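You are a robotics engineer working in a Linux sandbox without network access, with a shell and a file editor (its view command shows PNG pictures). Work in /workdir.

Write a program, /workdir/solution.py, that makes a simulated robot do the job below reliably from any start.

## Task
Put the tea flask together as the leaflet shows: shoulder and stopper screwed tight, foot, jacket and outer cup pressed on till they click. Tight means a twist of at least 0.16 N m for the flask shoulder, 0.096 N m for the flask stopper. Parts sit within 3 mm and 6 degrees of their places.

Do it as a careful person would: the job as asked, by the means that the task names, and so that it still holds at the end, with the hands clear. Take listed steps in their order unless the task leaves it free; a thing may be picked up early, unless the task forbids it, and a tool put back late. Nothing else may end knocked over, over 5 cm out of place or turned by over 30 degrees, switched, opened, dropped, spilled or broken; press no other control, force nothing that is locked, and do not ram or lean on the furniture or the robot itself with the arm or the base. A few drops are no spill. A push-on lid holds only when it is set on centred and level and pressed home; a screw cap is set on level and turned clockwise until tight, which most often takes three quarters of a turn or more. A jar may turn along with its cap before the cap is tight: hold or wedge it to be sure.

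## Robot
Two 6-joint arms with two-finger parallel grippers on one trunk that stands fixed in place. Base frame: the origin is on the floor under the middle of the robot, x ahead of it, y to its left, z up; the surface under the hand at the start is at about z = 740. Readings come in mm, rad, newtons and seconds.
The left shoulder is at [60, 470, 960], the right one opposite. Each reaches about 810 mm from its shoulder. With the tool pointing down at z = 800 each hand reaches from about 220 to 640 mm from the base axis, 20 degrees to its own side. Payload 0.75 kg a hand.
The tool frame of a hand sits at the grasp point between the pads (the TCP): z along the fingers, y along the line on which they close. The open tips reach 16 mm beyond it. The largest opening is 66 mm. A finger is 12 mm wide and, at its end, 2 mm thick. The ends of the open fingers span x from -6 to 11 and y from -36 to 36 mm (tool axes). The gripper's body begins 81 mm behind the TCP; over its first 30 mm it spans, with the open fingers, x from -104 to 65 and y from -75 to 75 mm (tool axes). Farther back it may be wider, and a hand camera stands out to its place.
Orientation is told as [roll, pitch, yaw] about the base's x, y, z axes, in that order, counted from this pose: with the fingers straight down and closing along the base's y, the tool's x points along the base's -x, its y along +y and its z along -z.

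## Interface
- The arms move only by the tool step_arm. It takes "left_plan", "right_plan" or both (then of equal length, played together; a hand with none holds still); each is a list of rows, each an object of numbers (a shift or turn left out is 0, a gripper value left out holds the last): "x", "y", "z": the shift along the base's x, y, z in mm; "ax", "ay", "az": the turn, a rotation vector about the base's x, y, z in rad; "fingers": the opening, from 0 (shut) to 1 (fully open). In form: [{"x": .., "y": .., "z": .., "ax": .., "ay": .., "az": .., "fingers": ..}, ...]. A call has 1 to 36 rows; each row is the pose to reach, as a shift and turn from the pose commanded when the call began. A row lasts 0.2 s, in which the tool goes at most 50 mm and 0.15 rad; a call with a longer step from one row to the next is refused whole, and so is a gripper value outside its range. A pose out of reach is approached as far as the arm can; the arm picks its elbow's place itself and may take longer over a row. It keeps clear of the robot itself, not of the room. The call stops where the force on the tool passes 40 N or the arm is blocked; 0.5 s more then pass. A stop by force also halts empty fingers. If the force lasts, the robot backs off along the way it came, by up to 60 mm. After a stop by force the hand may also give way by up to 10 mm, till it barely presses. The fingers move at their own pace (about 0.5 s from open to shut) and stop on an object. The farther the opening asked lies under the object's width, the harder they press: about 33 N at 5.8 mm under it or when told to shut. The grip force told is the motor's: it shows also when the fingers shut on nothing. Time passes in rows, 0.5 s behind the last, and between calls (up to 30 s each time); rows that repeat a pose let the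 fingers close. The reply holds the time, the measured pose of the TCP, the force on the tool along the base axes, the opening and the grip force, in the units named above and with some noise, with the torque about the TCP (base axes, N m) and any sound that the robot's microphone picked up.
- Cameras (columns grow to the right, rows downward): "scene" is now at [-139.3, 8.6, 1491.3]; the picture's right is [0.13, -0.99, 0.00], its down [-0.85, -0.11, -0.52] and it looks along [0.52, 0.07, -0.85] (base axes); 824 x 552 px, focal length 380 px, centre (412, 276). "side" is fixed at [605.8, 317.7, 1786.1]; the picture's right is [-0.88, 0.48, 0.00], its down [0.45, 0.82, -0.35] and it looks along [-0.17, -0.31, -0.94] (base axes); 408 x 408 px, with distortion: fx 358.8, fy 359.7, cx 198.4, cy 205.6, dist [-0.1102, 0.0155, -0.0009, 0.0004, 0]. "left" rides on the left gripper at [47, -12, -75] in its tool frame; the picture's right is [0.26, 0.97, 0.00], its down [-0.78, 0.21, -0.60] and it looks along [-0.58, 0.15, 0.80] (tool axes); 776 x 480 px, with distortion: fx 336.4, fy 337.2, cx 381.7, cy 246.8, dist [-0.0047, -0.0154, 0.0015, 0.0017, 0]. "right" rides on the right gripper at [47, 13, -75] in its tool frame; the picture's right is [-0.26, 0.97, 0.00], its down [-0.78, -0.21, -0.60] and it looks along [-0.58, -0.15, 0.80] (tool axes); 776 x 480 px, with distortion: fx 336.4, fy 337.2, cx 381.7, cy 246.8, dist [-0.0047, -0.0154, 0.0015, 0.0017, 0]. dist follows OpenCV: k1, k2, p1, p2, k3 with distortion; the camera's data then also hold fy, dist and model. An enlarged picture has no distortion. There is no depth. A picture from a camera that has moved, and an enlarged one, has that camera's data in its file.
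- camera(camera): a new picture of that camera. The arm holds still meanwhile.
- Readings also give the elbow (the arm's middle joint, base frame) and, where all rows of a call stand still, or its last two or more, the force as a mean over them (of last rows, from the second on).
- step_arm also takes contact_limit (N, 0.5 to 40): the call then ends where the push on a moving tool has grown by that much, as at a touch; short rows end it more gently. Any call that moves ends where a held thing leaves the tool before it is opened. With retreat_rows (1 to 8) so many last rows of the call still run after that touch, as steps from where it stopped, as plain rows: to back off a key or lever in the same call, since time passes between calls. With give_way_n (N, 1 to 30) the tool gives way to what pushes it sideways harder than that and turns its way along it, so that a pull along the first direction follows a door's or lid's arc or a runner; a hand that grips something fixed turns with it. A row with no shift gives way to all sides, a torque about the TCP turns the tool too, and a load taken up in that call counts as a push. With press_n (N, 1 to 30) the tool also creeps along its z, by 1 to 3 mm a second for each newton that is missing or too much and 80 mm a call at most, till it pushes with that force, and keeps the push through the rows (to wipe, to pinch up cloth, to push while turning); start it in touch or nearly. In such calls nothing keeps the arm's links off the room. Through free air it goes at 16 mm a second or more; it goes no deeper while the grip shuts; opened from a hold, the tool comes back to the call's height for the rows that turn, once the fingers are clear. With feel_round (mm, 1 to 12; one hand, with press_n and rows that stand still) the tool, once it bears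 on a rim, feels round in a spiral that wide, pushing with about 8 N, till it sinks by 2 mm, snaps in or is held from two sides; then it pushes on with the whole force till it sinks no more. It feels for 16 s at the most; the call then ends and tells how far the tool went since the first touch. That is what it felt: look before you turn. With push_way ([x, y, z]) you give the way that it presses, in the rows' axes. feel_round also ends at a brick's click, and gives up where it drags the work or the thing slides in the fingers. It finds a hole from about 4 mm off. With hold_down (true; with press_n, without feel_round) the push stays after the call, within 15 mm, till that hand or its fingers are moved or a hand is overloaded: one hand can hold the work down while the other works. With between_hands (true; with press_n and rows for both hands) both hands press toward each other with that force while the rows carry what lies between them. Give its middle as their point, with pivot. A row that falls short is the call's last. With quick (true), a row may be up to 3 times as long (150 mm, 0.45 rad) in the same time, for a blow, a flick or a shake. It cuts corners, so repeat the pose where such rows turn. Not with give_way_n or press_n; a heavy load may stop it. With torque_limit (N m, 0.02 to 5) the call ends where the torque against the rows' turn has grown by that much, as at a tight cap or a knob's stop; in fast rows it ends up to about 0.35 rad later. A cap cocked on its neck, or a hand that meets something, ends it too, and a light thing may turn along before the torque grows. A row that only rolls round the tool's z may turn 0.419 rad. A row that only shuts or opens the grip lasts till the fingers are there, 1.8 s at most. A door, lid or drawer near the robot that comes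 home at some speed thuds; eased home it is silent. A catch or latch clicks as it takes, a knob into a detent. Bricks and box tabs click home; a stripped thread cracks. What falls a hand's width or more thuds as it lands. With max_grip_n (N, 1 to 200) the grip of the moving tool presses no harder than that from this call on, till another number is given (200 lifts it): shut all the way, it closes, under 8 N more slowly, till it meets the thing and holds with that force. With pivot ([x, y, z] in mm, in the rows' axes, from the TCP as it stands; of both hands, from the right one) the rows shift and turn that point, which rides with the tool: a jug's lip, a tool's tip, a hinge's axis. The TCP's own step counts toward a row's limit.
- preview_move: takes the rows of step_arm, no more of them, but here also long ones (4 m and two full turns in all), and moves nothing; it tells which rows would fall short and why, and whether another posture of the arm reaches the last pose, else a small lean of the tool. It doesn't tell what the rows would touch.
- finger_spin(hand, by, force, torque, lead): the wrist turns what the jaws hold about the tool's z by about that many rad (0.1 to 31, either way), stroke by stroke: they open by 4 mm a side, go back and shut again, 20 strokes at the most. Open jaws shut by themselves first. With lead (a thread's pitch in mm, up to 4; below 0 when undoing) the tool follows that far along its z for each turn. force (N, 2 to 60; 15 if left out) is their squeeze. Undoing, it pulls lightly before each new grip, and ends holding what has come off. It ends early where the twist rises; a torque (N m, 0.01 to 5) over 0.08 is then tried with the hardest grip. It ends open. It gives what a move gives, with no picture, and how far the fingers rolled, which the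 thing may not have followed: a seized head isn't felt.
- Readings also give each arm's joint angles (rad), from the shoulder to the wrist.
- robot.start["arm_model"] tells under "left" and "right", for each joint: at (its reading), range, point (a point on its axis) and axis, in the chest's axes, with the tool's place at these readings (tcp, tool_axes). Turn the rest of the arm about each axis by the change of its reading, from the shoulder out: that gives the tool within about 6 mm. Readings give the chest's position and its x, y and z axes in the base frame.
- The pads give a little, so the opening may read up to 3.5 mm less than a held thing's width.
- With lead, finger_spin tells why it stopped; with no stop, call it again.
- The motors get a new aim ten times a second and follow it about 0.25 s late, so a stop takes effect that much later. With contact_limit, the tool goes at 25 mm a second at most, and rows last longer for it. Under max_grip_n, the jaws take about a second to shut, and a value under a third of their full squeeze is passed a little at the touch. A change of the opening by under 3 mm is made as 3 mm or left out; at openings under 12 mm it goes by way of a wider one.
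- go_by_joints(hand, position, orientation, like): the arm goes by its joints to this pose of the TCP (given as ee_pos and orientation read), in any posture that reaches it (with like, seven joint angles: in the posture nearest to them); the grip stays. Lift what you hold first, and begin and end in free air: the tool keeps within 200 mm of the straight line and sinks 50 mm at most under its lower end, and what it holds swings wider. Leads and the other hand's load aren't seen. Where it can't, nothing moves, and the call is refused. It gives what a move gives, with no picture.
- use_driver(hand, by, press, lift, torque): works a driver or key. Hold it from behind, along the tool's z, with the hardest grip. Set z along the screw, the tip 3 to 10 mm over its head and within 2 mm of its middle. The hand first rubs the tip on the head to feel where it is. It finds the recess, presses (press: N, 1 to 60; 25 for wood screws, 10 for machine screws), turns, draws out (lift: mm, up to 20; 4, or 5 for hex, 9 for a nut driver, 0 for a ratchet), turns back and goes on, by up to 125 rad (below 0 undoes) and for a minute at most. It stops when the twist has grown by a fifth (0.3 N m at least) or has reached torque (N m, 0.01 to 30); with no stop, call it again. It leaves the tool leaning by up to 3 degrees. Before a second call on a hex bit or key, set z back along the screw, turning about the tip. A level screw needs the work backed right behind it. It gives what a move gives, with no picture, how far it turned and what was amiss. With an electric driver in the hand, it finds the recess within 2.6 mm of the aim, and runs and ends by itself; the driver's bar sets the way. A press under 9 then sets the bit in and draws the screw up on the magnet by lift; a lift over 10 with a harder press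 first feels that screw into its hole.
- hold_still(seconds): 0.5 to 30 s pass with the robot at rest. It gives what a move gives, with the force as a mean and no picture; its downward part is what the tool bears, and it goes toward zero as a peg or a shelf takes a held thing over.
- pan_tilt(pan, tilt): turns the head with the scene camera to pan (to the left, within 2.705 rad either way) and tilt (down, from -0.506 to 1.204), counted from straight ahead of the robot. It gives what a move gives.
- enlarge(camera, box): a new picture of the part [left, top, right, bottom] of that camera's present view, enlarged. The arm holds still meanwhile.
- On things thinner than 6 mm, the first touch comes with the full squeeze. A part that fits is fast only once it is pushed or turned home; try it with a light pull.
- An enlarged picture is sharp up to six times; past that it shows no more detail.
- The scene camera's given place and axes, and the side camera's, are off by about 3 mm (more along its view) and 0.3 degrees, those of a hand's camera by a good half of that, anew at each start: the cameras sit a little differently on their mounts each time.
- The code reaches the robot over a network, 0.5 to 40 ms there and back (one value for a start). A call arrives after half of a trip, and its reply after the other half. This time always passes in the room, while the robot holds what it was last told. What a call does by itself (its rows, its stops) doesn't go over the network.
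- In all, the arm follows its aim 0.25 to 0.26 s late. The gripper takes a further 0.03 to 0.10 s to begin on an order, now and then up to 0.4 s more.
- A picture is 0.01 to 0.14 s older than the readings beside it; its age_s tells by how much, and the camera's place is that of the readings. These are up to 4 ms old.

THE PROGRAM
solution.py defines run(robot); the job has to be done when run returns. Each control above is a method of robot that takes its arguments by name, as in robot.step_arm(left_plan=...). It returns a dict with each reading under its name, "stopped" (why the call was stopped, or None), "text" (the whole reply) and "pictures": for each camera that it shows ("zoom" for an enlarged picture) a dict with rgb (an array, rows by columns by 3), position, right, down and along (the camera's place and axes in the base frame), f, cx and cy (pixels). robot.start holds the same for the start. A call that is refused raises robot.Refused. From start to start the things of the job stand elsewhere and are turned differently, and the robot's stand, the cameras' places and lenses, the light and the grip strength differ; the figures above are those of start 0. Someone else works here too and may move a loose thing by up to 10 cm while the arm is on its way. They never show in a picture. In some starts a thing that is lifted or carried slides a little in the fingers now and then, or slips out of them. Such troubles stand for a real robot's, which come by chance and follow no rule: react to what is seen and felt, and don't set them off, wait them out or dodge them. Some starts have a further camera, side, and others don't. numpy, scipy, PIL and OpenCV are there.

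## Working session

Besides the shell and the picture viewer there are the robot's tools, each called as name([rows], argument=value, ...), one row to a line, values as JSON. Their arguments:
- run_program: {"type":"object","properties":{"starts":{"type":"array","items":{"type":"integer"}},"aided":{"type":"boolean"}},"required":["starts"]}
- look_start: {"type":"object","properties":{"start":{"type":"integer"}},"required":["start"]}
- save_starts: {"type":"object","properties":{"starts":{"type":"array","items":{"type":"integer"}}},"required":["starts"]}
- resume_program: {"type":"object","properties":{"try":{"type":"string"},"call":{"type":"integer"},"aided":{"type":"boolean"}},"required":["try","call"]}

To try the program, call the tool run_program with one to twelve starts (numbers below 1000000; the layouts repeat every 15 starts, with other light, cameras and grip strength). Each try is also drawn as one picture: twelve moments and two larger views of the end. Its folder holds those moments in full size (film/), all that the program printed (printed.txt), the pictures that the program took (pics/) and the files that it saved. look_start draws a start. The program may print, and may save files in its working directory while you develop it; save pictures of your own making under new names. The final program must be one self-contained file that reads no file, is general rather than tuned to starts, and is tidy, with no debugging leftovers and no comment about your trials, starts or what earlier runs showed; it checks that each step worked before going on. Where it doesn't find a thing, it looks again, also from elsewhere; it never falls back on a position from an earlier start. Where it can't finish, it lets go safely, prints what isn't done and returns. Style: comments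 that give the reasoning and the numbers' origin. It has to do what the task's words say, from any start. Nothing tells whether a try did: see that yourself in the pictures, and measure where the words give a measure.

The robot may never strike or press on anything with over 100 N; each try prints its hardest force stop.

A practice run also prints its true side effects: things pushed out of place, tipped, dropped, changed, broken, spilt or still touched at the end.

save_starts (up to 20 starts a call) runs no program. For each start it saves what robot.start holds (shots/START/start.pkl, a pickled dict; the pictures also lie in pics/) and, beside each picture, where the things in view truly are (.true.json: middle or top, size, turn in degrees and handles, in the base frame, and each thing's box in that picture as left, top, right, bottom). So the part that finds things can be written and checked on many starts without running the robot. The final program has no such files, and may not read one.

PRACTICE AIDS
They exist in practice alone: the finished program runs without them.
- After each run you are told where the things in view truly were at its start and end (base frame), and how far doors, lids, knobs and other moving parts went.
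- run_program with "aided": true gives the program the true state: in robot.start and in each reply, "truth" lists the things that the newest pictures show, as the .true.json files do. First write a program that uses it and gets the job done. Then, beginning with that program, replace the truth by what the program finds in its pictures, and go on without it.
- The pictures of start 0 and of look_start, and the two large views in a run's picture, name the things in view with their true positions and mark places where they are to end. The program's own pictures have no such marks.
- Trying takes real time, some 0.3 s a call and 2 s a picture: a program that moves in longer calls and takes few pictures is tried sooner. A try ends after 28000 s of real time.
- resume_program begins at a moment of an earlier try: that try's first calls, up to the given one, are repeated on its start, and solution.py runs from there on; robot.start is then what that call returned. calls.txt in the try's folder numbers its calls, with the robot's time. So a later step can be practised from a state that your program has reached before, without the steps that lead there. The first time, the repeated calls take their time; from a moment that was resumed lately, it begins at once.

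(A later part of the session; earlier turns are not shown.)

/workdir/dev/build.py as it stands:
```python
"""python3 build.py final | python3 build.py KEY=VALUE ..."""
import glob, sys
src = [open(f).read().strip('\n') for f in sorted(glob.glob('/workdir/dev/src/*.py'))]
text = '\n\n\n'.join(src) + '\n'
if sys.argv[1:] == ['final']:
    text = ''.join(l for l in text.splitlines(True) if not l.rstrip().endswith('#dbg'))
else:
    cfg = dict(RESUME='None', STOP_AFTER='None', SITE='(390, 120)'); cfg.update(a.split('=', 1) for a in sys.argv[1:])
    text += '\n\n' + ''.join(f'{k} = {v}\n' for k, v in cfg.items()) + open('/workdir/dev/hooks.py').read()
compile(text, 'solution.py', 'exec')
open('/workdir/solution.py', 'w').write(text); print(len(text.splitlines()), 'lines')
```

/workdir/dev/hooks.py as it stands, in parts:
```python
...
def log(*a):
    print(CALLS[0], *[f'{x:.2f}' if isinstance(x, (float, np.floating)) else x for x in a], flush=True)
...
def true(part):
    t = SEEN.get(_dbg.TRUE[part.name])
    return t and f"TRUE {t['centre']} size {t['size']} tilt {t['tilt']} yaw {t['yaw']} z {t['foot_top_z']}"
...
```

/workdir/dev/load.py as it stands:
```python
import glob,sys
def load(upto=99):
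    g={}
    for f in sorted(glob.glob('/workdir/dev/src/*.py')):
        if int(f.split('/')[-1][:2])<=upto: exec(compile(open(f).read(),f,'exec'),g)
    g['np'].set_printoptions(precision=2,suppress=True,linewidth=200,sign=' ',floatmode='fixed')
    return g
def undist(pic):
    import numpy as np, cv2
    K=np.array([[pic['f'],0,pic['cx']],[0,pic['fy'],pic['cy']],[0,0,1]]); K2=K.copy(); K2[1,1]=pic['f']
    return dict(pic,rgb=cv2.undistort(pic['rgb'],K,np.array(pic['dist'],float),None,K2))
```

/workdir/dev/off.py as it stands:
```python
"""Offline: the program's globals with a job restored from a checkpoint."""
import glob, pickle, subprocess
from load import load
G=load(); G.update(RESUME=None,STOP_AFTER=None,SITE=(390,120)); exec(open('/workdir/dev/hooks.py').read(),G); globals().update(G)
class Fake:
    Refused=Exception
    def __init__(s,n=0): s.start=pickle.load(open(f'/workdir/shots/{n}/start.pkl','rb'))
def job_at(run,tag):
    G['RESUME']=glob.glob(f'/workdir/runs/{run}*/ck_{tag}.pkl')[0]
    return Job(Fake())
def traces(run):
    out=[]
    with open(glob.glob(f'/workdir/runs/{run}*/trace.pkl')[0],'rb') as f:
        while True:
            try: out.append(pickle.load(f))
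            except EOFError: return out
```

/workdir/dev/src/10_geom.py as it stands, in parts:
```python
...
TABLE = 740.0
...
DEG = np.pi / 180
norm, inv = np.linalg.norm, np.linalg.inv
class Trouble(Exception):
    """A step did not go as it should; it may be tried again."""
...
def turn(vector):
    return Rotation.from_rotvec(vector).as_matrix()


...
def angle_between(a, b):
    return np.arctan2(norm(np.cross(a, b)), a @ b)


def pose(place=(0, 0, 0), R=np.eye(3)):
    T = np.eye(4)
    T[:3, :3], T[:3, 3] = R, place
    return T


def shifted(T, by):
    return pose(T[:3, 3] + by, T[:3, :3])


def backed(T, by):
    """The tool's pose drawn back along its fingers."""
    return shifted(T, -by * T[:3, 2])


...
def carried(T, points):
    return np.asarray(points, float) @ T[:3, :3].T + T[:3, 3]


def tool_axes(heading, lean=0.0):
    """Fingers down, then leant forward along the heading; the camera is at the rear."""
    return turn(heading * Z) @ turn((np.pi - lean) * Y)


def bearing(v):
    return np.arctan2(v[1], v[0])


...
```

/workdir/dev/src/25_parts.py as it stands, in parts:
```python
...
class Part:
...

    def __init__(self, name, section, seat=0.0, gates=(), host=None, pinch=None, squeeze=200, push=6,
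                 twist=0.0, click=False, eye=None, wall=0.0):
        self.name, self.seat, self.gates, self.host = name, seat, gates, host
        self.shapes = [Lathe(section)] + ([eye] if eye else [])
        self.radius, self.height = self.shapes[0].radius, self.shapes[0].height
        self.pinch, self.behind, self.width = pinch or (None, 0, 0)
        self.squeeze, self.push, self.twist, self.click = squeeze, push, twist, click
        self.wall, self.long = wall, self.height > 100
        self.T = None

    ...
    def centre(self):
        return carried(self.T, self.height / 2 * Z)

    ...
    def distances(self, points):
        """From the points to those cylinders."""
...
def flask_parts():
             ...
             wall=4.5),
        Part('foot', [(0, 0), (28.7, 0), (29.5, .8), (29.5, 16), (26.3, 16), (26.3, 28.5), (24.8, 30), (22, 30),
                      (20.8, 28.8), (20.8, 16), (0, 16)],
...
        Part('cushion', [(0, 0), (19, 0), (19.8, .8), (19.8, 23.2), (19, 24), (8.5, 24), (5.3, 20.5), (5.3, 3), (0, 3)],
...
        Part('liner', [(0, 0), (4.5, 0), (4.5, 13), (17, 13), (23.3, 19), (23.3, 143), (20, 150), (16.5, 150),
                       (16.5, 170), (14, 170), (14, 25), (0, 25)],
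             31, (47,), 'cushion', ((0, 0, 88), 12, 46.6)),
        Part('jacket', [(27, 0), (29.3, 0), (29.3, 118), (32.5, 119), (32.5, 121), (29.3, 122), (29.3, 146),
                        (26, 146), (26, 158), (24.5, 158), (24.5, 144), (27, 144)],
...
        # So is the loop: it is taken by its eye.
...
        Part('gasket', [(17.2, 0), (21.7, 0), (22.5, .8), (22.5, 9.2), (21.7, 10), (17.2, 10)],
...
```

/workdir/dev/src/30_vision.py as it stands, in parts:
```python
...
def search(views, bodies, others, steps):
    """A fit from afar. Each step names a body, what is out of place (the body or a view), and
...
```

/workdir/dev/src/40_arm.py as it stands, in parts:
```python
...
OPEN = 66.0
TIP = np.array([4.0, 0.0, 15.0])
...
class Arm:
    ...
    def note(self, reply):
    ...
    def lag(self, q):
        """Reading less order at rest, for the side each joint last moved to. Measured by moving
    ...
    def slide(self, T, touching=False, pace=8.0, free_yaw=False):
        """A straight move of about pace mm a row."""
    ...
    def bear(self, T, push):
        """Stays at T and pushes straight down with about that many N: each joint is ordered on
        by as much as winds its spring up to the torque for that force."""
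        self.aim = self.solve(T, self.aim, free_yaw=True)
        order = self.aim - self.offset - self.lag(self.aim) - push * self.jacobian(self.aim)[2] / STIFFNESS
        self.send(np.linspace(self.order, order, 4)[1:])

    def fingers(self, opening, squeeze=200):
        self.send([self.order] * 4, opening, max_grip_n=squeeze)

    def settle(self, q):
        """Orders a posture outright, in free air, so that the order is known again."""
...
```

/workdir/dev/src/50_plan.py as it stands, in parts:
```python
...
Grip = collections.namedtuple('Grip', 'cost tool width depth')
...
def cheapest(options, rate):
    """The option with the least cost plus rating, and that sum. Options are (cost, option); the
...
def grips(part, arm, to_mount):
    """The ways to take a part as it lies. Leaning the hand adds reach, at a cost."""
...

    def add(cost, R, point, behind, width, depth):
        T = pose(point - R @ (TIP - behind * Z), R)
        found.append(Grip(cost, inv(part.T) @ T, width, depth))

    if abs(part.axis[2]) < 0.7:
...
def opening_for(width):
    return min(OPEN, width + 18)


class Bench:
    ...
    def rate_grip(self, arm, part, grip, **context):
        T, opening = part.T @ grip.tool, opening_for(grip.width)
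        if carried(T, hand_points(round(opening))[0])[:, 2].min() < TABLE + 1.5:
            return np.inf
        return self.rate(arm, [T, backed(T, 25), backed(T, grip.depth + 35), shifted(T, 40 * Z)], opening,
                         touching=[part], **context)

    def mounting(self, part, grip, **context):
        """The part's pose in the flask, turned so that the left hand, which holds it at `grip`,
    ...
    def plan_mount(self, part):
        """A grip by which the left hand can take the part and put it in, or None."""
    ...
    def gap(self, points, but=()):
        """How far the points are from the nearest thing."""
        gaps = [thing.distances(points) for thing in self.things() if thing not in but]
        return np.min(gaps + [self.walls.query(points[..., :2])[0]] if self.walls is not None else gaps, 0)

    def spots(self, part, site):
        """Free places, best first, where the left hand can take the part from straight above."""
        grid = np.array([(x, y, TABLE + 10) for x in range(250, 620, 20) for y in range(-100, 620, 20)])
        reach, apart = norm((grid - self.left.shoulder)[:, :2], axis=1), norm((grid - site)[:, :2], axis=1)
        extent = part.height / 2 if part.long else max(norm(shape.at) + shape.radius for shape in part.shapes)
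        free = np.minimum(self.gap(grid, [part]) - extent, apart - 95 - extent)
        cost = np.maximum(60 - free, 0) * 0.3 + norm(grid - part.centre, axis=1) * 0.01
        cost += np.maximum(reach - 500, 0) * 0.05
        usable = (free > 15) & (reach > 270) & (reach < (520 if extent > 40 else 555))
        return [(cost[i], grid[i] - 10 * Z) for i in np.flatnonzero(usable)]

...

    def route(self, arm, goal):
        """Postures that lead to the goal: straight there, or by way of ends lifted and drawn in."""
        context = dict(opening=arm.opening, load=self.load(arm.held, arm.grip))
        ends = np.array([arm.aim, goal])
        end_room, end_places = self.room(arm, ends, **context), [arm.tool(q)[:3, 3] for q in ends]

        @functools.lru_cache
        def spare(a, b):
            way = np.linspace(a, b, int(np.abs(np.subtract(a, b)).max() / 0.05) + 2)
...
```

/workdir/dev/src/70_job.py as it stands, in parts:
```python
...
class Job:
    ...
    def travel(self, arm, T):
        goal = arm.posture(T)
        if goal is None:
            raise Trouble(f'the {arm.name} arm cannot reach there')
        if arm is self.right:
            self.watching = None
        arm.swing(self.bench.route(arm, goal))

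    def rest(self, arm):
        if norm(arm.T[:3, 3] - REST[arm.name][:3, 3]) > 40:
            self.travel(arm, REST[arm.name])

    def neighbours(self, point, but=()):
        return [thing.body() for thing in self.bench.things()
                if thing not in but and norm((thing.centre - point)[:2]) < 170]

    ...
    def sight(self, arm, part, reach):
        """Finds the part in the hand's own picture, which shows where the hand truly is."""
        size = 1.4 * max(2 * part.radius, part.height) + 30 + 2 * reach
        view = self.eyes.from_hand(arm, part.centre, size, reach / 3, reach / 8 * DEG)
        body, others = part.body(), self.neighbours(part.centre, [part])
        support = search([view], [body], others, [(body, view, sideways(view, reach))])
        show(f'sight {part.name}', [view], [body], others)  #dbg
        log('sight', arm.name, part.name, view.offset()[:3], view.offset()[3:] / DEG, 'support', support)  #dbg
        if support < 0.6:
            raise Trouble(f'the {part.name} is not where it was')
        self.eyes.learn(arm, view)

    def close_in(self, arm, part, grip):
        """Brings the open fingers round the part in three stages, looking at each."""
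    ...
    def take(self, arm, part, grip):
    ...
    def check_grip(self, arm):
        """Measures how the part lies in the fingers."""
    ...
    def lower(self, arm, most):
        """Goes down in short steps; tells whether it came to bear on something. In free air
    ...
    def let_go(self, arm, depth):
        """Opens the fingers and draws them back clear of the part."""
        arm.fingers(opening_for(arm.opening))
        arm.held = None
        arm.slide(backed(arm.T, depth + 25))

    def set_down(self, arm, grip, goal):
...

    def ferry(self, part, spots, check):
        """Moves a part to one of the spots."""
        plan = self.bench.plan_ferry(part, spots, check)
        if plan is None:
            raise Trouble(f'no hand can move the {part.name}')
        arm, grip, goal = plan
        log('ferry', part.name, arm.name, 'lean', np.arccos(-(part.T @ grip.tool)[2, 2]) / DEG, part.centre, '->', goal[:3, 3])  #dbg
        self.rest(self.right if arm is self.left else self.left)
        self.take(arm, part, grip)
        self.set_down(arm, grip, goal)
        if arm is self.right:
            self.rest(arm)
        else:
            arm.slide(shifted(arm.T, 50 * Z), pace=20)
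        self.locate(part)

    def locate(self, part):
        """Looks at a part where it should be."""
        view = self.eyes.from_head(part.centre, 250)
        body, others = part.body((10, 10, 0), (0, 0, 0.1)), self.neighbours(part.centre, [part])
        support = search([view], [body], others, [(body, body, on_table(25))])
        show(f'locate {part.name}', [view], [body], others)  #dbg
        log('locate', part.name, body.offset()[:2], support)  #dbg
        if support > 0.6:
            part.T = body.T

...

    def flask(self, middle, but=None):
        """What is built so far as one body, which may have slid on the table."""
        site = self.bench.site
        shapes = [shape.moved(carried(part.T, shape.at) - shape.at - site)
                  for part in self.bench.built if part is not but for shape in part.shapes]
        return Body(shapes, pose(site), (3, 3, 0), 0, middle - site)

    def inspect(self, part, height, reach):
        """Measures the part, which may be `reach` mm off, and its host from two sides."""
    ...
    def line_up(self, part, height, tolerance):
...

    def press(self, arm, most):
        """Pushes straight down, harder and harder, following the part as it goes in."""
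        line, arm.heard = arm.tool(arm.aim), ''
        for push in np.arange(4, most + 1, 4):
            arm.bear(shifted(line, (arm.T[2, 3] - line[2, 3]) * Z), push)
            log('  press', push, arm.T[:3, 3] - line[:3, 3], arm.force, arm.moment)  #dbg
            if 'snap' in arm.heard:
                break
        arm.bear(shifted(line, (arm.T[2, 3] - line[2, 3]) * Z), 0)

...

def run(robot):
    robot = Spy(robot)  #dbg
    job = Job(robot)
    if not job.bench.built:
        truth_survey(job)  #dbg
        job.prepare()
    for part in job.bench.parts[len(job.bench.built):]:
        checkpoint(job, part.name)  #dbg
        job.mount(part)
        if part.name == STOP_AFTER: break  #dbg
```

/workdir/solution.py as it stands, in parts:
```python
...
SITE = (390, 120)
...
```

View /workdir/pics/a.png

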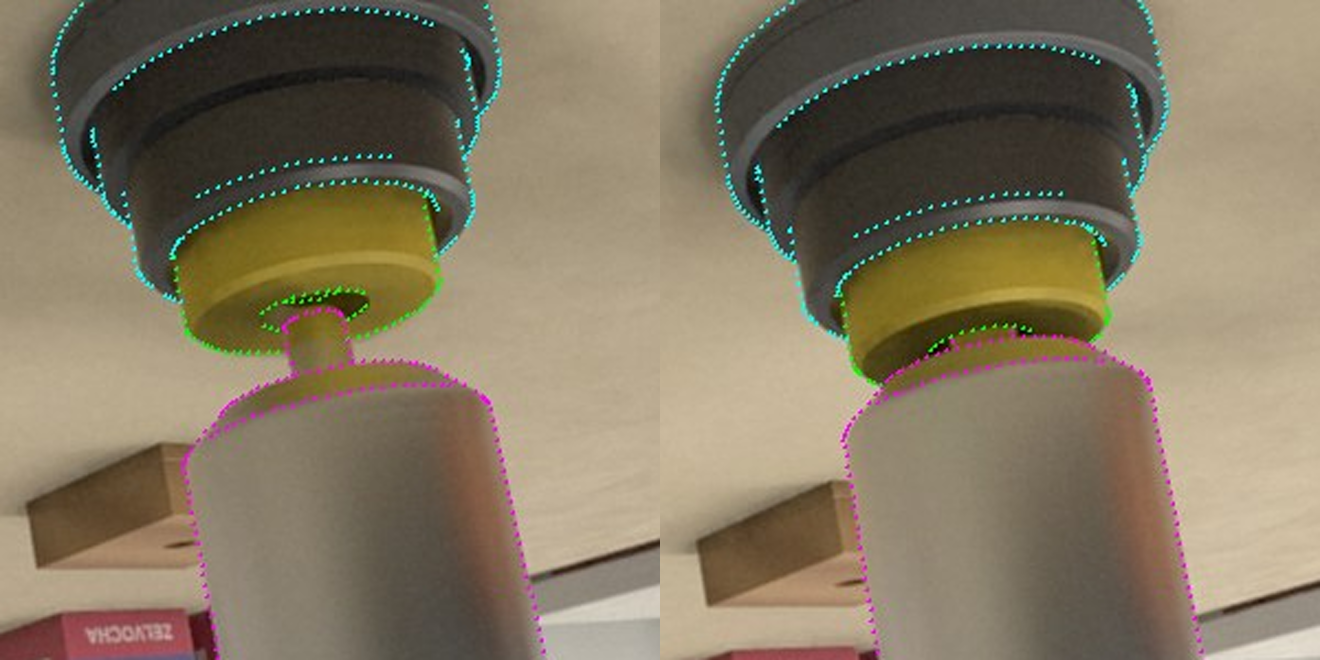

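```bash
cd /workdir/dev && python3 - <<'E'
s=open('src/50_plan.py').read()
a=s.index('    def spots('); b=s.index('    def route(')
s=s[:a]+'''    def places(self, part, arm, spots):
        """Free poses for the part, as it lies now but turned about the vertical, with costs."""
        lying = pose(part.T[:3, 3] - part.centre * [1, 1, 0], part.T[:3, :3])
        facing, skin = bearing(part.centre - arm.shoulder), part.skin()[::2]
        options = [(cost + 0.02 * abs(more),
                    pose([*spot, 0], turn((bearing(spot - arm.shoulder[:2]) - facing + more * DEG) * Z)) @ lying)
                   for cost, spot in spots for more in (0, 45, -45, 90, -90, 135, -135, 180)]
        gaps = self.gap(np.array([carried(T, skin) for _, T in options]), [part]).min(1)
        return [(cost + 0.3 * max(55 - gap, 0), T) for (cost, T), gap in zip(options, gaps) if gap > 14]

    def spots(self, part, site, reach):
        """Points of the table, with costs, that are well off the site and within reach of the left hand."""
        grid = np.array(list(itertools.product(range(250, 620, 22), range(-200, 620, 22))), float)
        far, apart = norm(grid - self.left.shoulder[:2], axis=1), norm(grid - site[:2], axis=1)
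        apart -= part.height / 2 if part.long else part.radius
        cost = 0.01 * norm(grid - part.centre[:2], axis=1) + 0.04 * (far - 480).clip(0) + 0.15 * (150 - apart).clip(0)
        return [(cost[i], grid[i]) for i in np.flatnonzero((apart > 100) & (far > 290) & (far < reach))]

    def plan_ferry(self, part, spots, check, arms):
        """An arm, a grip and a pose on one of the spots at which the part passes the check."""
        def rate(T):
            tool = T @ grip.tool
            cost = np.inf if len(refused) > 15 else self.rate(
                arm, [tool, shifted(tool, 40 * Z), backed(tool, grip.depth + 25)], opening_for(grip.width),
                touching=[part], away=[part], alone=True)
            if cost < np.inf:
                was, part.T = part.T, T
                passed, part.T = check(part), was
                if not passed:
                    refused.append(T)
                    return np.inf
            return cost

        options = sorted(((grip.cost + self.rate_grip(arm, part, grip, alone=True), arm, grip)
                          for arm in arms for grip in grips(part, arm, False)), key=lambda option: option[0])
        tried, places, best = collections.Counter(), {}, (np.inf, None)
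        for cost, arm, grip in options:
            # Grips that lean alike reach alike: two of a kind are enough to try.
            kind, refused = (arm.name, round((part.T @ grip.tool)[2, 2], 2)), []
            tried[kind] += 1
            if cost < best[0] - 6 and tried[kind] <= 2:
                if arm not in places:
                    places[arm] = self.places(part, arm, spots)
                goal, more = cheapest(places[arm], rate)
                if cost + more < best[0]:
                    best = cost + more, (arm, grip, goal)
        return best[1]

'''+s[b:]
s=s.replace('''    def add(cost, R, point, behind, width, depth):
        T = pose(point - R @ (TIP - behind * Z), R)
''','''    def add(cost, R, point, behind, width, depth):
        # What is to be screwed has to lie on the wrist's axis, a little off the pads' middle.
        T = pose(point - R @ (TIP * [not (to_mount and part.twist), 1, 1] - behind * Z), R)
''')
open('src/50_plan.py','w').write(s)

s=open('src/25_parts.py').read()
s=s.replace("((0, 0, 88), 12, 46.6)),","((0, 0, 88), 12, 46.6), push=28),").replace("squeeze=200, push=6,","squeeze=200, push=10,")
open('src/25_parts.py','w').write(s)

s=open('src/70_job.py').read()
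a=s.index('    def ferry('); b=s.index('    def locate')
s=s[:a]+'''    def ferry(self, part, plan):
        arm, grip, goal = plan
        log('ferry', part.name, arm.name, 'lean', np.arccos(-(part.T @ grip.tool)[2, 2]) / DEG, part.centre, '->', goal[:3, 3])  #dbg
        self.rest(self.right if arm is self.left else self.left)
        self.take(arm, part, grip)
        self.set_down(arm, grip, goal)
        arm.slide(shifted(arm.T, 50 * Z), pace=20)
        self.locate(part)

    def bring_near(self, part, site):
        """Moves a part to where the left hand can mount it from, or at least take it."""
        bench = self.bench

        def in_reach(part):
            return any(bench.rate_grip(self.left, part, grip, alone=True) < np.inf for grip in grips(part, self.left, False))
        reach = 560 if part.twist or part.click or part.long else 630
        plan = (bench.plan_ferry(part, bench.spots(part, site, reach), bench.plan_mount, self.arms)
                or bench.plan_ferry(part, bench.spots(part, site, 700), in_reach, [self.right]))
        if plan is None:
            raise Trouble(f'no hand can move the {part.name}')
        self.ferry(part, plan)

'''+s[b:]
s=s.replace('''        body, others = part.body(), self.neighbours(part.centre, [part])
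        support = search([view], [body], others, [(body, view''','''        body, others = part.body(), self.neighbours(part.centre, [part, *self.bench.built])
        if part in self.bench.built:
            body = self.flask(part.centre, slide=0)
        support = search([view], [body], others, [(body, view''')
s=s.replace("def flask(self, middle, but=None):","def flask(self, middle, but=None, slide=3):").replace("pose(site), (3, 3, 0), 0, middle - site)","pose(site), (slide, slide, 0), 0, middle - site)")
a=s.index('    def press(self'); b=s.index('def run(robot)')
s=s[:a]+'''    def press(self, arm, most, travel):
        """Pushes straight down, harder and harder, following the part as it goes in, till it
        has gone that far or has clicked."""
        line, arm.heard = arm.tool(arm.aim), ''
        top, push, last = arm.T[2, 3], 0, arm.T[2, 3]
        for _ in range(30):
            if arm.T[2, 3] > last - 1:
                push += 4
            if push > most or 'snap' in arm.heard or top - arm.T[2, 3] > travel:
                break
            last = arm.T[2, 3]
            arm.bear(shifted(line, (last - line[2, 3]) * Z), push)
            log('  press', push, arm.T[:3, 3] - line[:3, 3], arm.force, arm.moment)  #dbg
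        arm.bear(shifted(line, (arm.T[2, 3] - line[2, 3]) * Z), 1)

    def excess(self, part):
        return part.T[2, 3] - TABLE - part.seat

    def hold_flask(self):
        """The right hand takes the jacket from the side, under the loop."""
        arm, jacket, options = self.right, self.bench['jacket'], []
        for aside, lean, height in itertools.product(range(-30, 31, 10), (74, 82), (92, 84)):
            R = tool_axes(bearing(jacket.centre - arm.shoulder) + aside * DEG, lean * DEG)
            T = pose(carried(jacket.T, height * Z) - R @ (TIP - 10 * Z), R)
            options.append((0.1 * abs(aside), Grip(0, inv(jacket.T) @ T, jacket.width, 30)))
        grip = cheapest(options, lambda grip: self.bench.rate(
            arm, [backed(jacket.T @ grip.tool, back) for back in (0, 30, 65)], OPEN, touching=self.bench.built))[0]
        if grip is None:
            raise Trouble('the right hand has no room to hold the flask')
        self.close_in(arm, jacket, grip)
        arm.fingers(0)
        log('holding', arm.opening, arm.force)  #dbg

    def screw(self, part):
        arm = self.left
        arm.fingers(opening_for(part.width))
        arm.held = None
        self.inspect(part, part.seat + 10, 5)
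        log('set on', part.name, self.excess(part), angle_between(part.axis, Z) / DEG, true(part))  #dbg
        self.hold_flask()
        for _ in range(2):
            was = arm.q
            reply = self.robot.finger_spin(hand='left', by=12.0, force=30, torque=1.5 * part.twist, lead=3)
            arm.note(reply)
            log('spun', (arm.q - was) / DEG, arm.force, arm.moment, arm.opening)  #dbg
            self.robot.camera(camera='scene'); log(true(part), true(self.bench['jacket']))  #dbg
        arm.order, arm.aim = arm.read - arm.lag(arm.q), arm.q
        self.let_go(self.right, 40)

    def put_in(self, part, grip):
        arm, bench = self.left, self.bench
        goal, hover = bench.mounting(part, arm.grip)[0], part.gates[0] + 15
        if goal is None:
            raise Trouble(f'the left hand has no room to put the {part.name} in')
        self.travel(arm, shifted(goal, hover * Z) @ inv(arm.grip))
        if not part.long:
            self.check_grip(arm)
        self.inspect(part, hover - 10, 24 if part.long else 15)
        self.line_up(part, hover, 6)
        for gate in part.gates:
            self.line_up(part, gate, 0.8 if gate == part.gates[-1] else 2.0 if part.long else 1.3)
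        self.lower(arm, self.excess(part) + 8)
        self.inspect(part, part.seat + 10, 5)
        log('landed', part.name, self.excess(part), true(part))  #dbg
        if part.click or self.excess(part) > 1.5:
            self.press(arm, part.push, self.excess(part) + 3)
            self.inspect(part, part.seat + 10, 5)
            log('pressed', part.name, self.excess(part), true(part))  #dbg
        if part.twist:
            self.screw(part)
        self.let_go(arm, grip.depth + (20 if part.long else 0))
        if part.twist:
            arm.settle(arm.q)
        self.inspect(part, part.seat + 10, 5)
        log('seated', part.name, part.T[:3, 3] - bench.site - part.seat * Z, angle_between(part.axis, Z) / DEG, true(part))  #dbg

    def mount(self, part):
        bench = self.bench
        while (grip := bench.plan_mount(part)) is None:
            self.bring_near(part, bench.site)
        self.rest(self.right)
        self.take(self.left, part, grip)
        self.put_in(part, grip)
        bench.built.append(part)

    def prepare(self):
        bench, boot = self.bench, self.bench['boot']
        site = np.array([*SITE, TABLE])
        for part in bench.parts[1:]:
            if part.distances(site + 10 * Z) < 85:
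                self.ferry(part, bench.plan_ferry(part, bench.spots(part, site, 560), lambda part: True, self.arms))
        self.ferry(boot, bench.plan_ferry(boot, [(0, site[:2])], lambda part: True, self.arms))
        bench.built.append(boot)


'''+s[b:]
open('src/70_job.py','w').write(s)
E
cat > t10.py <<'E'
from off import *
j=job_at('012','loop'); b=j.bench
j.ferry=lambda p,plan: print(p.name,plan[0].name,np.arccos(-(p.T@plan[1].tool)[2,2])/DEG,plan[1].width,plan[2][:3,3])
for p in b.parts[5:]:
    t=time.time()
    if b.plan_mount(p) is None: j.bring_near(p,b.site)
    print(p.name,time.time()-t)
E
python3 t10.py;  python3 build.py STOP_AFTER="'outer cup'" RESUME="'/workdir/runs/011_start0/ck_liner.pkl'"
```

```text
loop right 0.0 33 [ 250.00  108.00  740.00]
loop 1.179387092590332
gasket 0.048958539962768555
strainer 0.012815475463867188
shoulder 0.013456106185913086
stopper right 30.000000000000004 38.6 [ 250.00  130.00  740.00]
stopper 2.0776453018188477
inner cup right 0.0 49 [ 250.00   64.00  740.00]
inner cup 0.4328482151031494
outer cup 0.007845878601074219
1490 lines
```

```bash
cd /workdir/dev && wc -l src/*.py && cat src/10_geom.py src/20_shapes.py src/25_parts.py
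```

```text
   82 src/10_geom.py
  128 src/20_shapes.py
   90 src/25_parts.py
  233 src/30_vision.py
  207 src/40_arm.py
  277 src/50_plan.py
   56 src/55_eyes.py
  347 src/70_job.py
 1420 total
"""Put the tea flask together."""
import collections
import functools
import itertools

import cv2
import numpy as np
from scipy.spatial import cKDTree
from scipy.spatial.transform import Rotation

# ---------------------------------------------------------------- geometry
# Lengths are in mm, angles in rad, poses are 4 x 4 matrices in the base frame.

TABLE = 740.0
X, Y, Z = np.eye(3)
DEG = np.pi / 180
norm, inv = np.linalg.norm, np.linalg.inv


class Trouble(Exception):
    """A step did not go as it should; it may be tried again."""


def unit(v):
    return np.asarray(v, float) / norm(v)


def turn(vector):
    return Rotation.from_rotvec(vector).as_matrix()


def turn_vector(R):
    return Rotation.from_matrix(R).as_rotvec()


def turn_onto(a, b):
    """The smallest turn that takes the unit vector a to b."""
    axis = np.cross(a, b)
    if norm(axis) < 1e-9:
        return np.eye(3) if a @ b > 0 else turn(np.pi * unit(np.cross(a, [.6, .8, .1])))
    return turn(unit(axis) * np.arctan2(norm(axis), a @ b))


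def angle_between(a, b):
    return np.arctan2(norm(np.cross(a, b)), a @ b)


def pose(place=(0, 0, 0), R=np.eye(3)):
    T = np.eye(4)
    T[:3, :3], T[:3, 3] = R, place
    return T


def shifted(T, by):
    return pose(T[:3, 3] + by, T[:3, :3])


def backed(T, by):
    """The tool's pose drawn back along its fingers."""
    return shifted(T, -by * T[:3, 2])


def turned(T, R, about):
    return pose(about + R @ (T[:3, 3] - about), R @ T[:3, :3])


def carried(T, points):
    return np.asarray(points, float) @ T[:3, :3].T + T[:3, 3]


def tool_axes(heading, lean=0.0):
    """Fingers down, then leant forward along the heading; the camera is at the rear."""
    return turn(heading * Z) @ turn((np.pi - lean) * Y)


def bearing(v):
    return np.arctan2(v[1], v[0])


def level(angle):
    return np.array([np.cos(angle), np.sin(angle), 0.0])

# ------------------------------------------------------------------ shapes


class Lathe:
    """A solid of revolution: its section as (radius, height) corners, counter-clockwise."""

    def __init__(self, section, at=(0, 0, 0)):
        self.section, self.at = np.array(section, float), np.array(at, float)
        self.sides = np.roll(self.section, -1, 0) - self.section
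        self.lengths = norm(self.sides, axis=1)
        self.normals = self.sides[:, ::-1] * [1, -1] / self.lengths[:, None]
        self.radius, self.height = self.section.max(0)

    def moved(self, by):
        return Lathe(self.section, self.at + by)

    def hides(self, points, eye):
        """Whether the line from each point to the eye meets one of the section's cones."""
        P, D = points - self.at, eye - points
        real = self.section[:, 0] + np.abs(self.sides[:, 0]) > 0
        (r, z), (dr, dz) = self.section[real].T, self.sides[real].T
        dz = np.where(np.abs(dz) < 1e-3, 1e-3, dz)
        r0, r1 = r + dr / dz * (P[:, 2:] - z), dr / dz * D[:, 2:]
        a = (D[:, :2] ** 2).sum(1)[:, None] - r1 ** 2
        b = (P[:, :2] * D[:, :2]).sum(1)[:, None] - r0 * r1
        square = b * b - a * ((P[:, :2] ** 2).sum(1)[:, None] - r0 ** 2)
        root, hit = np.sqrt(np.maximum(square, 0)), False
        for t in ((-b + root) / a, (-b - root) / a):
            along = (P[:, 2:] + t * D[:, 2:] - z) / dz
            hit = hit | ((square > 0) & (t > 0) & (t < 1) & (along >= 0) & (along <= 1)).any(1)
        return hit

    def edges(self, eye, step):
        """Points on the edges that face the eye, with their tangents, outward normals, and
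        whether they are outline (a jump in depth) rather than a mere crease."""
        eye, found = eye - self.at, []
        for i, (r, z) in enumerate(self.section):
            if r == 0:
                continue
            count = int(np.clip(2 * np.pi * r / step, 24, 200))
            angles = (np.arange(count) + .5) * 2 * np.pi / count
            out = np.c_[np.cos(angles), np.sin(angles), np.zeros(count)]
            P = r * out + z * Z
            sight = (eye - P) / norm(eye - P, axis=1, keepdims=True)
            faces = [self.normals[j, 0] * out + self.normals[j, 1] * Z for j in (i - 1, i)]
            facing = [(face * sight).sum(1) for face in faces]
            outline = facing[0] * facing[1] < 0
            # A crease is of use only where no other edge runs right beside it.
            wide = np.minimum(facing[0] * self.lengths[i - 1], facing[1] * self.lengths[i]) > step
            keep = outline | wide
            found.append((P[keep], np.cross(Z, out)[keep], (faces[0] + faces[1])[keep], outline[keep]))
            # The two lines along which the sight grazes the side that begins at this corner.
            nr, nz = self.normals[i]
            if nr > 0.2 and self.lengths[i] > 2.5:
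                cosine = (nr * r + nz * (z - eye[2])) / (nr * norm(eye[:2]))
                count = int(np.clip(self.lengths[i] / step, 2, 80))
                line = self.section[i] + (np.arange(count)[:, None] + .5) / count * self.sides[i]
                for sign in (1, -1) if abs(cosine) < 1 else ():
                    out = level(bearing(eye) + sign * np.arccos(cosine))
                    tangent = unit(self.sides[i, 0] * out + self.sides[i, 1] * Z)
                    found.append((line[:, :1] * out + line[:, 1:] * Z, np.tile(tangent, (count, 1)),
                                  np.tile(nr * out + nz * Z, (count, 1)), np.ones(count, bool)))
        P, tangents, normals, outline = map(np.concatenate, zip(*found))
        return P + self.at, tangents, normals, outline


class Wire:
    """Straight outline edges, each as its two ends."""

    def __init__(self, lines):
        self.lines = np.array(lines, float)

    def hides(self, points, eye):
        return np.zeros(len(points), bool)

    def edges(self, eye, step):
        shares = np.linspace(.12, .88, 16)[:, None]
        P = np.concatenate([a + shares * (b - a) for a, b in self.lines])
        tangents = np.repeat([unit(b - a) for a, b in self.lines], len(shares), 0)
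        return P, tangents, 0 * P, np.ones(len(P), bool)


class Slab:
    """A box whose x and y ranges taper from one z to another: a piece of a hand."""

    def __init__(self, z0, x0, y0, z1, x1=None, y1=None):
        self.z = np.array([z0, z1], float)
        self.ranges = np.array([[x0, y0], [x1 or x0, y1 or y0]], float)

    def hides(self, points, eye, margin=1.5):
        """Clips the lines of sight against the six faces, widened by the margin."""
        planes = [(-Z, -self.z.min()), (Z, self.z.max())]
        for axis, end in itertools.product((0, 1), (0, 1)):
            slope = np.diff(self.ranges[:, axis, end])[0] / np.diff(self.z)[0]
            sign = 2 * end - 1
            planes.append((sign * (np.eye(3)[axis] - slope * Z),
                           sign * (self.ranges[0, axis, end] - slope * self.z[0])))
        normals, offsets = map(np.array, zip(*planes))
        rate = (eye - points) @ normals.T
        t = (offsets + margin - points @ normals.T) / np.where(rate == 0, 1e-9, rate)
        return np.where(rate < 0, t, 0).max(1).clip(0) < np.where(rate >= 0, t, 1).min(1).clip(None, 1)

    def skin(self, spacing=18):
        """Points all over the surface."""
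        extents = np.r_[np.diff(self.ranges)[..., 0].max(0), np.ptp(self.z)]
        shares = np.array(list(itertools.product(*(np.linspace(0, 1, int(e / spacing) + 2) for e in extents))))
        shares = shares[((shares == 0) | (shares == 1)).any(1)]
        ranges = self.ranges[0] + shares[:, 2, None, None] * (self.ranges[1] - self.ranges[0])
        return np.c_[ranges[..., 0] + shares[:, :2] * np.diff(ranges)[..., 0],
                     self.z[0] + shares[:, 2] * (self.z[1] - self.z[0])]


def hand_slabs(opening):
    """The hand in its tool frame, measured from pictures of it: fingers, rail, wrist, the
    camera on its stalk and the bracket opposite."""
    def across(side, thickness):
        return sorted([side * opening / 2, side * (opening / 2 + thickness)])
    fingers = [Slab(15.5, (-0.5, 9), across(side, 2.5), -58, (-27, 29), across(side, 27)) for side in (1, -1)]
    carriages = [Slab(-58, (-24, 24), across(side, 27), -76) for side in (1, -1)]
    return fingers + carriages + [Slab(-76, (-30, 30), (-75, 75), -106), Slab(-106, (-38, 32), (-32, 32), -235),
                                  Slab(-66, (30, 65), (-25, 25), -93), Slab(-86, (-104, -30), (-33, 33), -134)]


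def finger_edges(opening):
    """The fingers' outline as the hand's own camera sees it: the tip and the edges leading to it."""
    lines = np.array([((8.8, -0.2, 14.2), (-0.7, -0.4, 13.8)), ((0.0, -0.5, 15.3), (-11.7, 2.7, -17.4)),
                      ((8.5, 1.0, 15.7), (15.4, 14.9, -17.7))])
    return Wire([(line + opening / 2 * Y) * [1, side, 1] for line in lines for side in (1, -1)])
# ------------------------------------------------------------------- parts


class Part:
    """A part of the flask. Its frame has the origin in the middle of its base and z up its axis.

    section  its outline, measured from enlarged pictures
    seat     the height of its base over the table in the finished flask
    gates    heights of its base, just short of an edge it has to pass, where it is lined up
    host     the part on which it is centred
    pinch    the point between the pads, how far that lies behind the fingertips, the width there
    squeeze  the grip force in N: low for rubber and foam, which would bulge
    push     the most force in N that it may take to go home
    twist    the torque in N m that makes it tight, if it is screwed on
    wall     the wall's thickness, if it can be carried by that
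    """

    def __init__(self, name, section, seat=0.0, gates=(), host=None, pinch=None, squeeze=200, push=10,
                 twist=0.0, click=False, eye=None, wall=0.0):
        self.name, self.seat, self.gates, self.host = name, seat, gates, host
        self.shapes = [Lathe(section)] + ([eye] if eye else [])
        self.radius, self.height = self.shapes[0].radius, self.shapes[0].height
        self.pinch, self.behind, self.width = pinch or (None, 0, 0)
        self.squeeze, self.push, self.twist, self.click = squeeze, push, twist, click
        self.wall, self.long = wall, self.height > 100
        self.T = None

    @property
    def centre(self):
        return carried(self.T, self.height / 2 * Z)

    @property
    def axis(self):
        return self.T[:3, 2]

    def body(self, shift=0.0, twist=0.0):
        return Body(self.shapes, self.T, shift, twist, self.height / 2 * Z)

    def skin(self):
        """Points on the cylinders that enclose it."""
        return np.array([shape.at + shape.radius * level(angle) + z * Z for shape in self.shapes
                         for z in np.linspace(0, shape.height, int(shape.height / 25) + 2)
                         for angle in np.arange(10) * np.pi / 5])

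    def distances(self, points):
        """From the points to those cylinders."""
        P, found = carried(inv(self.T), points), []
        for shape in self.shapes:
            out = np.hypot(P[..., 0] - shape.at[0], P[..., 1] - shape.at[1]) - shape.radius
            over = np.abs(P[..., 2] - shape.height / 2) - shape.height / 2
            found.append(np.where((out > 0) & (over > 0), np.hypot(out, over), np.maximum(out, over)))
        return np.min(found, 0)


def flask_parts():
    """In the leaflet's order. Push fits take up to 25 N, so 32 N may be used on them."""
    return [
        # The boot is wider than the hand opens: it is pinched by its wall.
        Part('boot', [(0, 0), (33.7, 0), (34.5, .8), (34.5, 12.2), (33.7, 13), (31, 13), (30, 12), (30, 4), (0, 4)],
             wall=4.5),
        Part('foot', [(0, 0), (28.7, 0), (29.5, .8), (29.5, 16), (26.3, 16), (26.3, 28.5), (24.8, 30), (22, 30),
                      (20.8, 28.8), (20.8, 16), (0, 16)],
             4, (16,), 'boot', ((0, 0, 24), 6, 52.6), push=32, click=True),
        Part('cushion', [(0, 0), (19, 0), (19.8, .8), (19.8, 23.2), (19, 24), (8.5, 24), (5.3, 20.5), (5.3, 3), (0, 3)],
             20, (37,), 'foot', ((0, 0, 20), 4, 39.6), squeeze=12),
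        Part('liner', [(0, 0), (4.5, 0), (4.5, 13), (17, 13), (23.3, 19), (23.3, 143), (20, 150), (16.5, 150),
                       (16.5, 170), (14, 170), (14, 25), (0, 25)],
             31, (47,), 'cushion', ((0, 0, 88), 12, 46.6), push=28),
        Part('jacket', [(27, 0), (29.3, 0), (29.3, 118), (32.5, 119), (32.5, 121), (29.3, 122), (29.3, 146),
                        (26, 146), (26, 158), (24.5, 158), (24.5, 144), (27, 144)],
             20, (205, 185, 140, 100, 63, 38), 'liner', ((0, 0, 92), 12, 58.6), push=32, click=True),
        # So is the loop: it is taken by its eye.
        Part('loop', [(31.5, 0), (33.2, 0), (34, .8), (34, 15.2), (33.2, 16), (31, 16), (30, 15), (30, 1.5)],
             142, (182, 169), 'jacket', ((47.5, 0, 9), 6, 33), wall=4,
             eye=Lathe([(11.5, 0), (15.7, 0), (16.5, .8), (16.5, 15.2), (15.7, 16), (11.5, 16)], (47.5, 0, 0))),
        Part('gasket', [(17.2, 0), (21.7, 0), (22.5, .8), (22.5, 9.2), (21.7, 10), (17.2, 10)],
             181, (204,), 'liner', ((0, 0, 6), 3.5, 45), squeeze=6),
        Part('strainer', [(0, 0), (11.5, 0), (12.8, 1.5), (12.8, 46), (16.4, 46), (16.4, 53), (15.4, 54),
                          (11.8, 54), (11.8, 2), (0, 2)],
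             155, (204, 181), 'liner', ((0, 0, 50.5), 3.5, 32.8), squeeze=15),
        Part('shoulder', [(26.5, 0), (29.7, 0), (29.7, 30), (20.5, 30), (20.5, 53), (19.5, 54), (17.5, 54),
                          (16.5, 53), (16.5, 26), (26.5, 26)],
             166, (194, 181), 'jacket', ((0, 0, 43), 10, 41), twist=0.16),
        Part('stopper', [(0, 0), (14.5, 0), (15.8, 1.3), (15.8, 10), (19.3, 10), (19.3, 25), (18.3, 26), (0, 26)],
             210, (223,), 'shoulder', ((0, 0, 18), 6.5, 38.6), twist=0.096),
        Part('inner cup', [(22, 0), (24.5, 0), (24.5, 45.5), (23, 47), (0, 47), (0, 44), (22, 44)],
             196, (239, 223), 'shoulder', ((0, 0, 37), 10, 49), squeeze=15),
        Part('outer cup', [(26, 0), (28.5, 0), (28.5, 50.5), (27, 52), (0, 52), (0, 49), (26, 49)],
             196, (246, 221), 'inner cup', ((0, 0, 40), 12, 57), push=32, click=True)]
```

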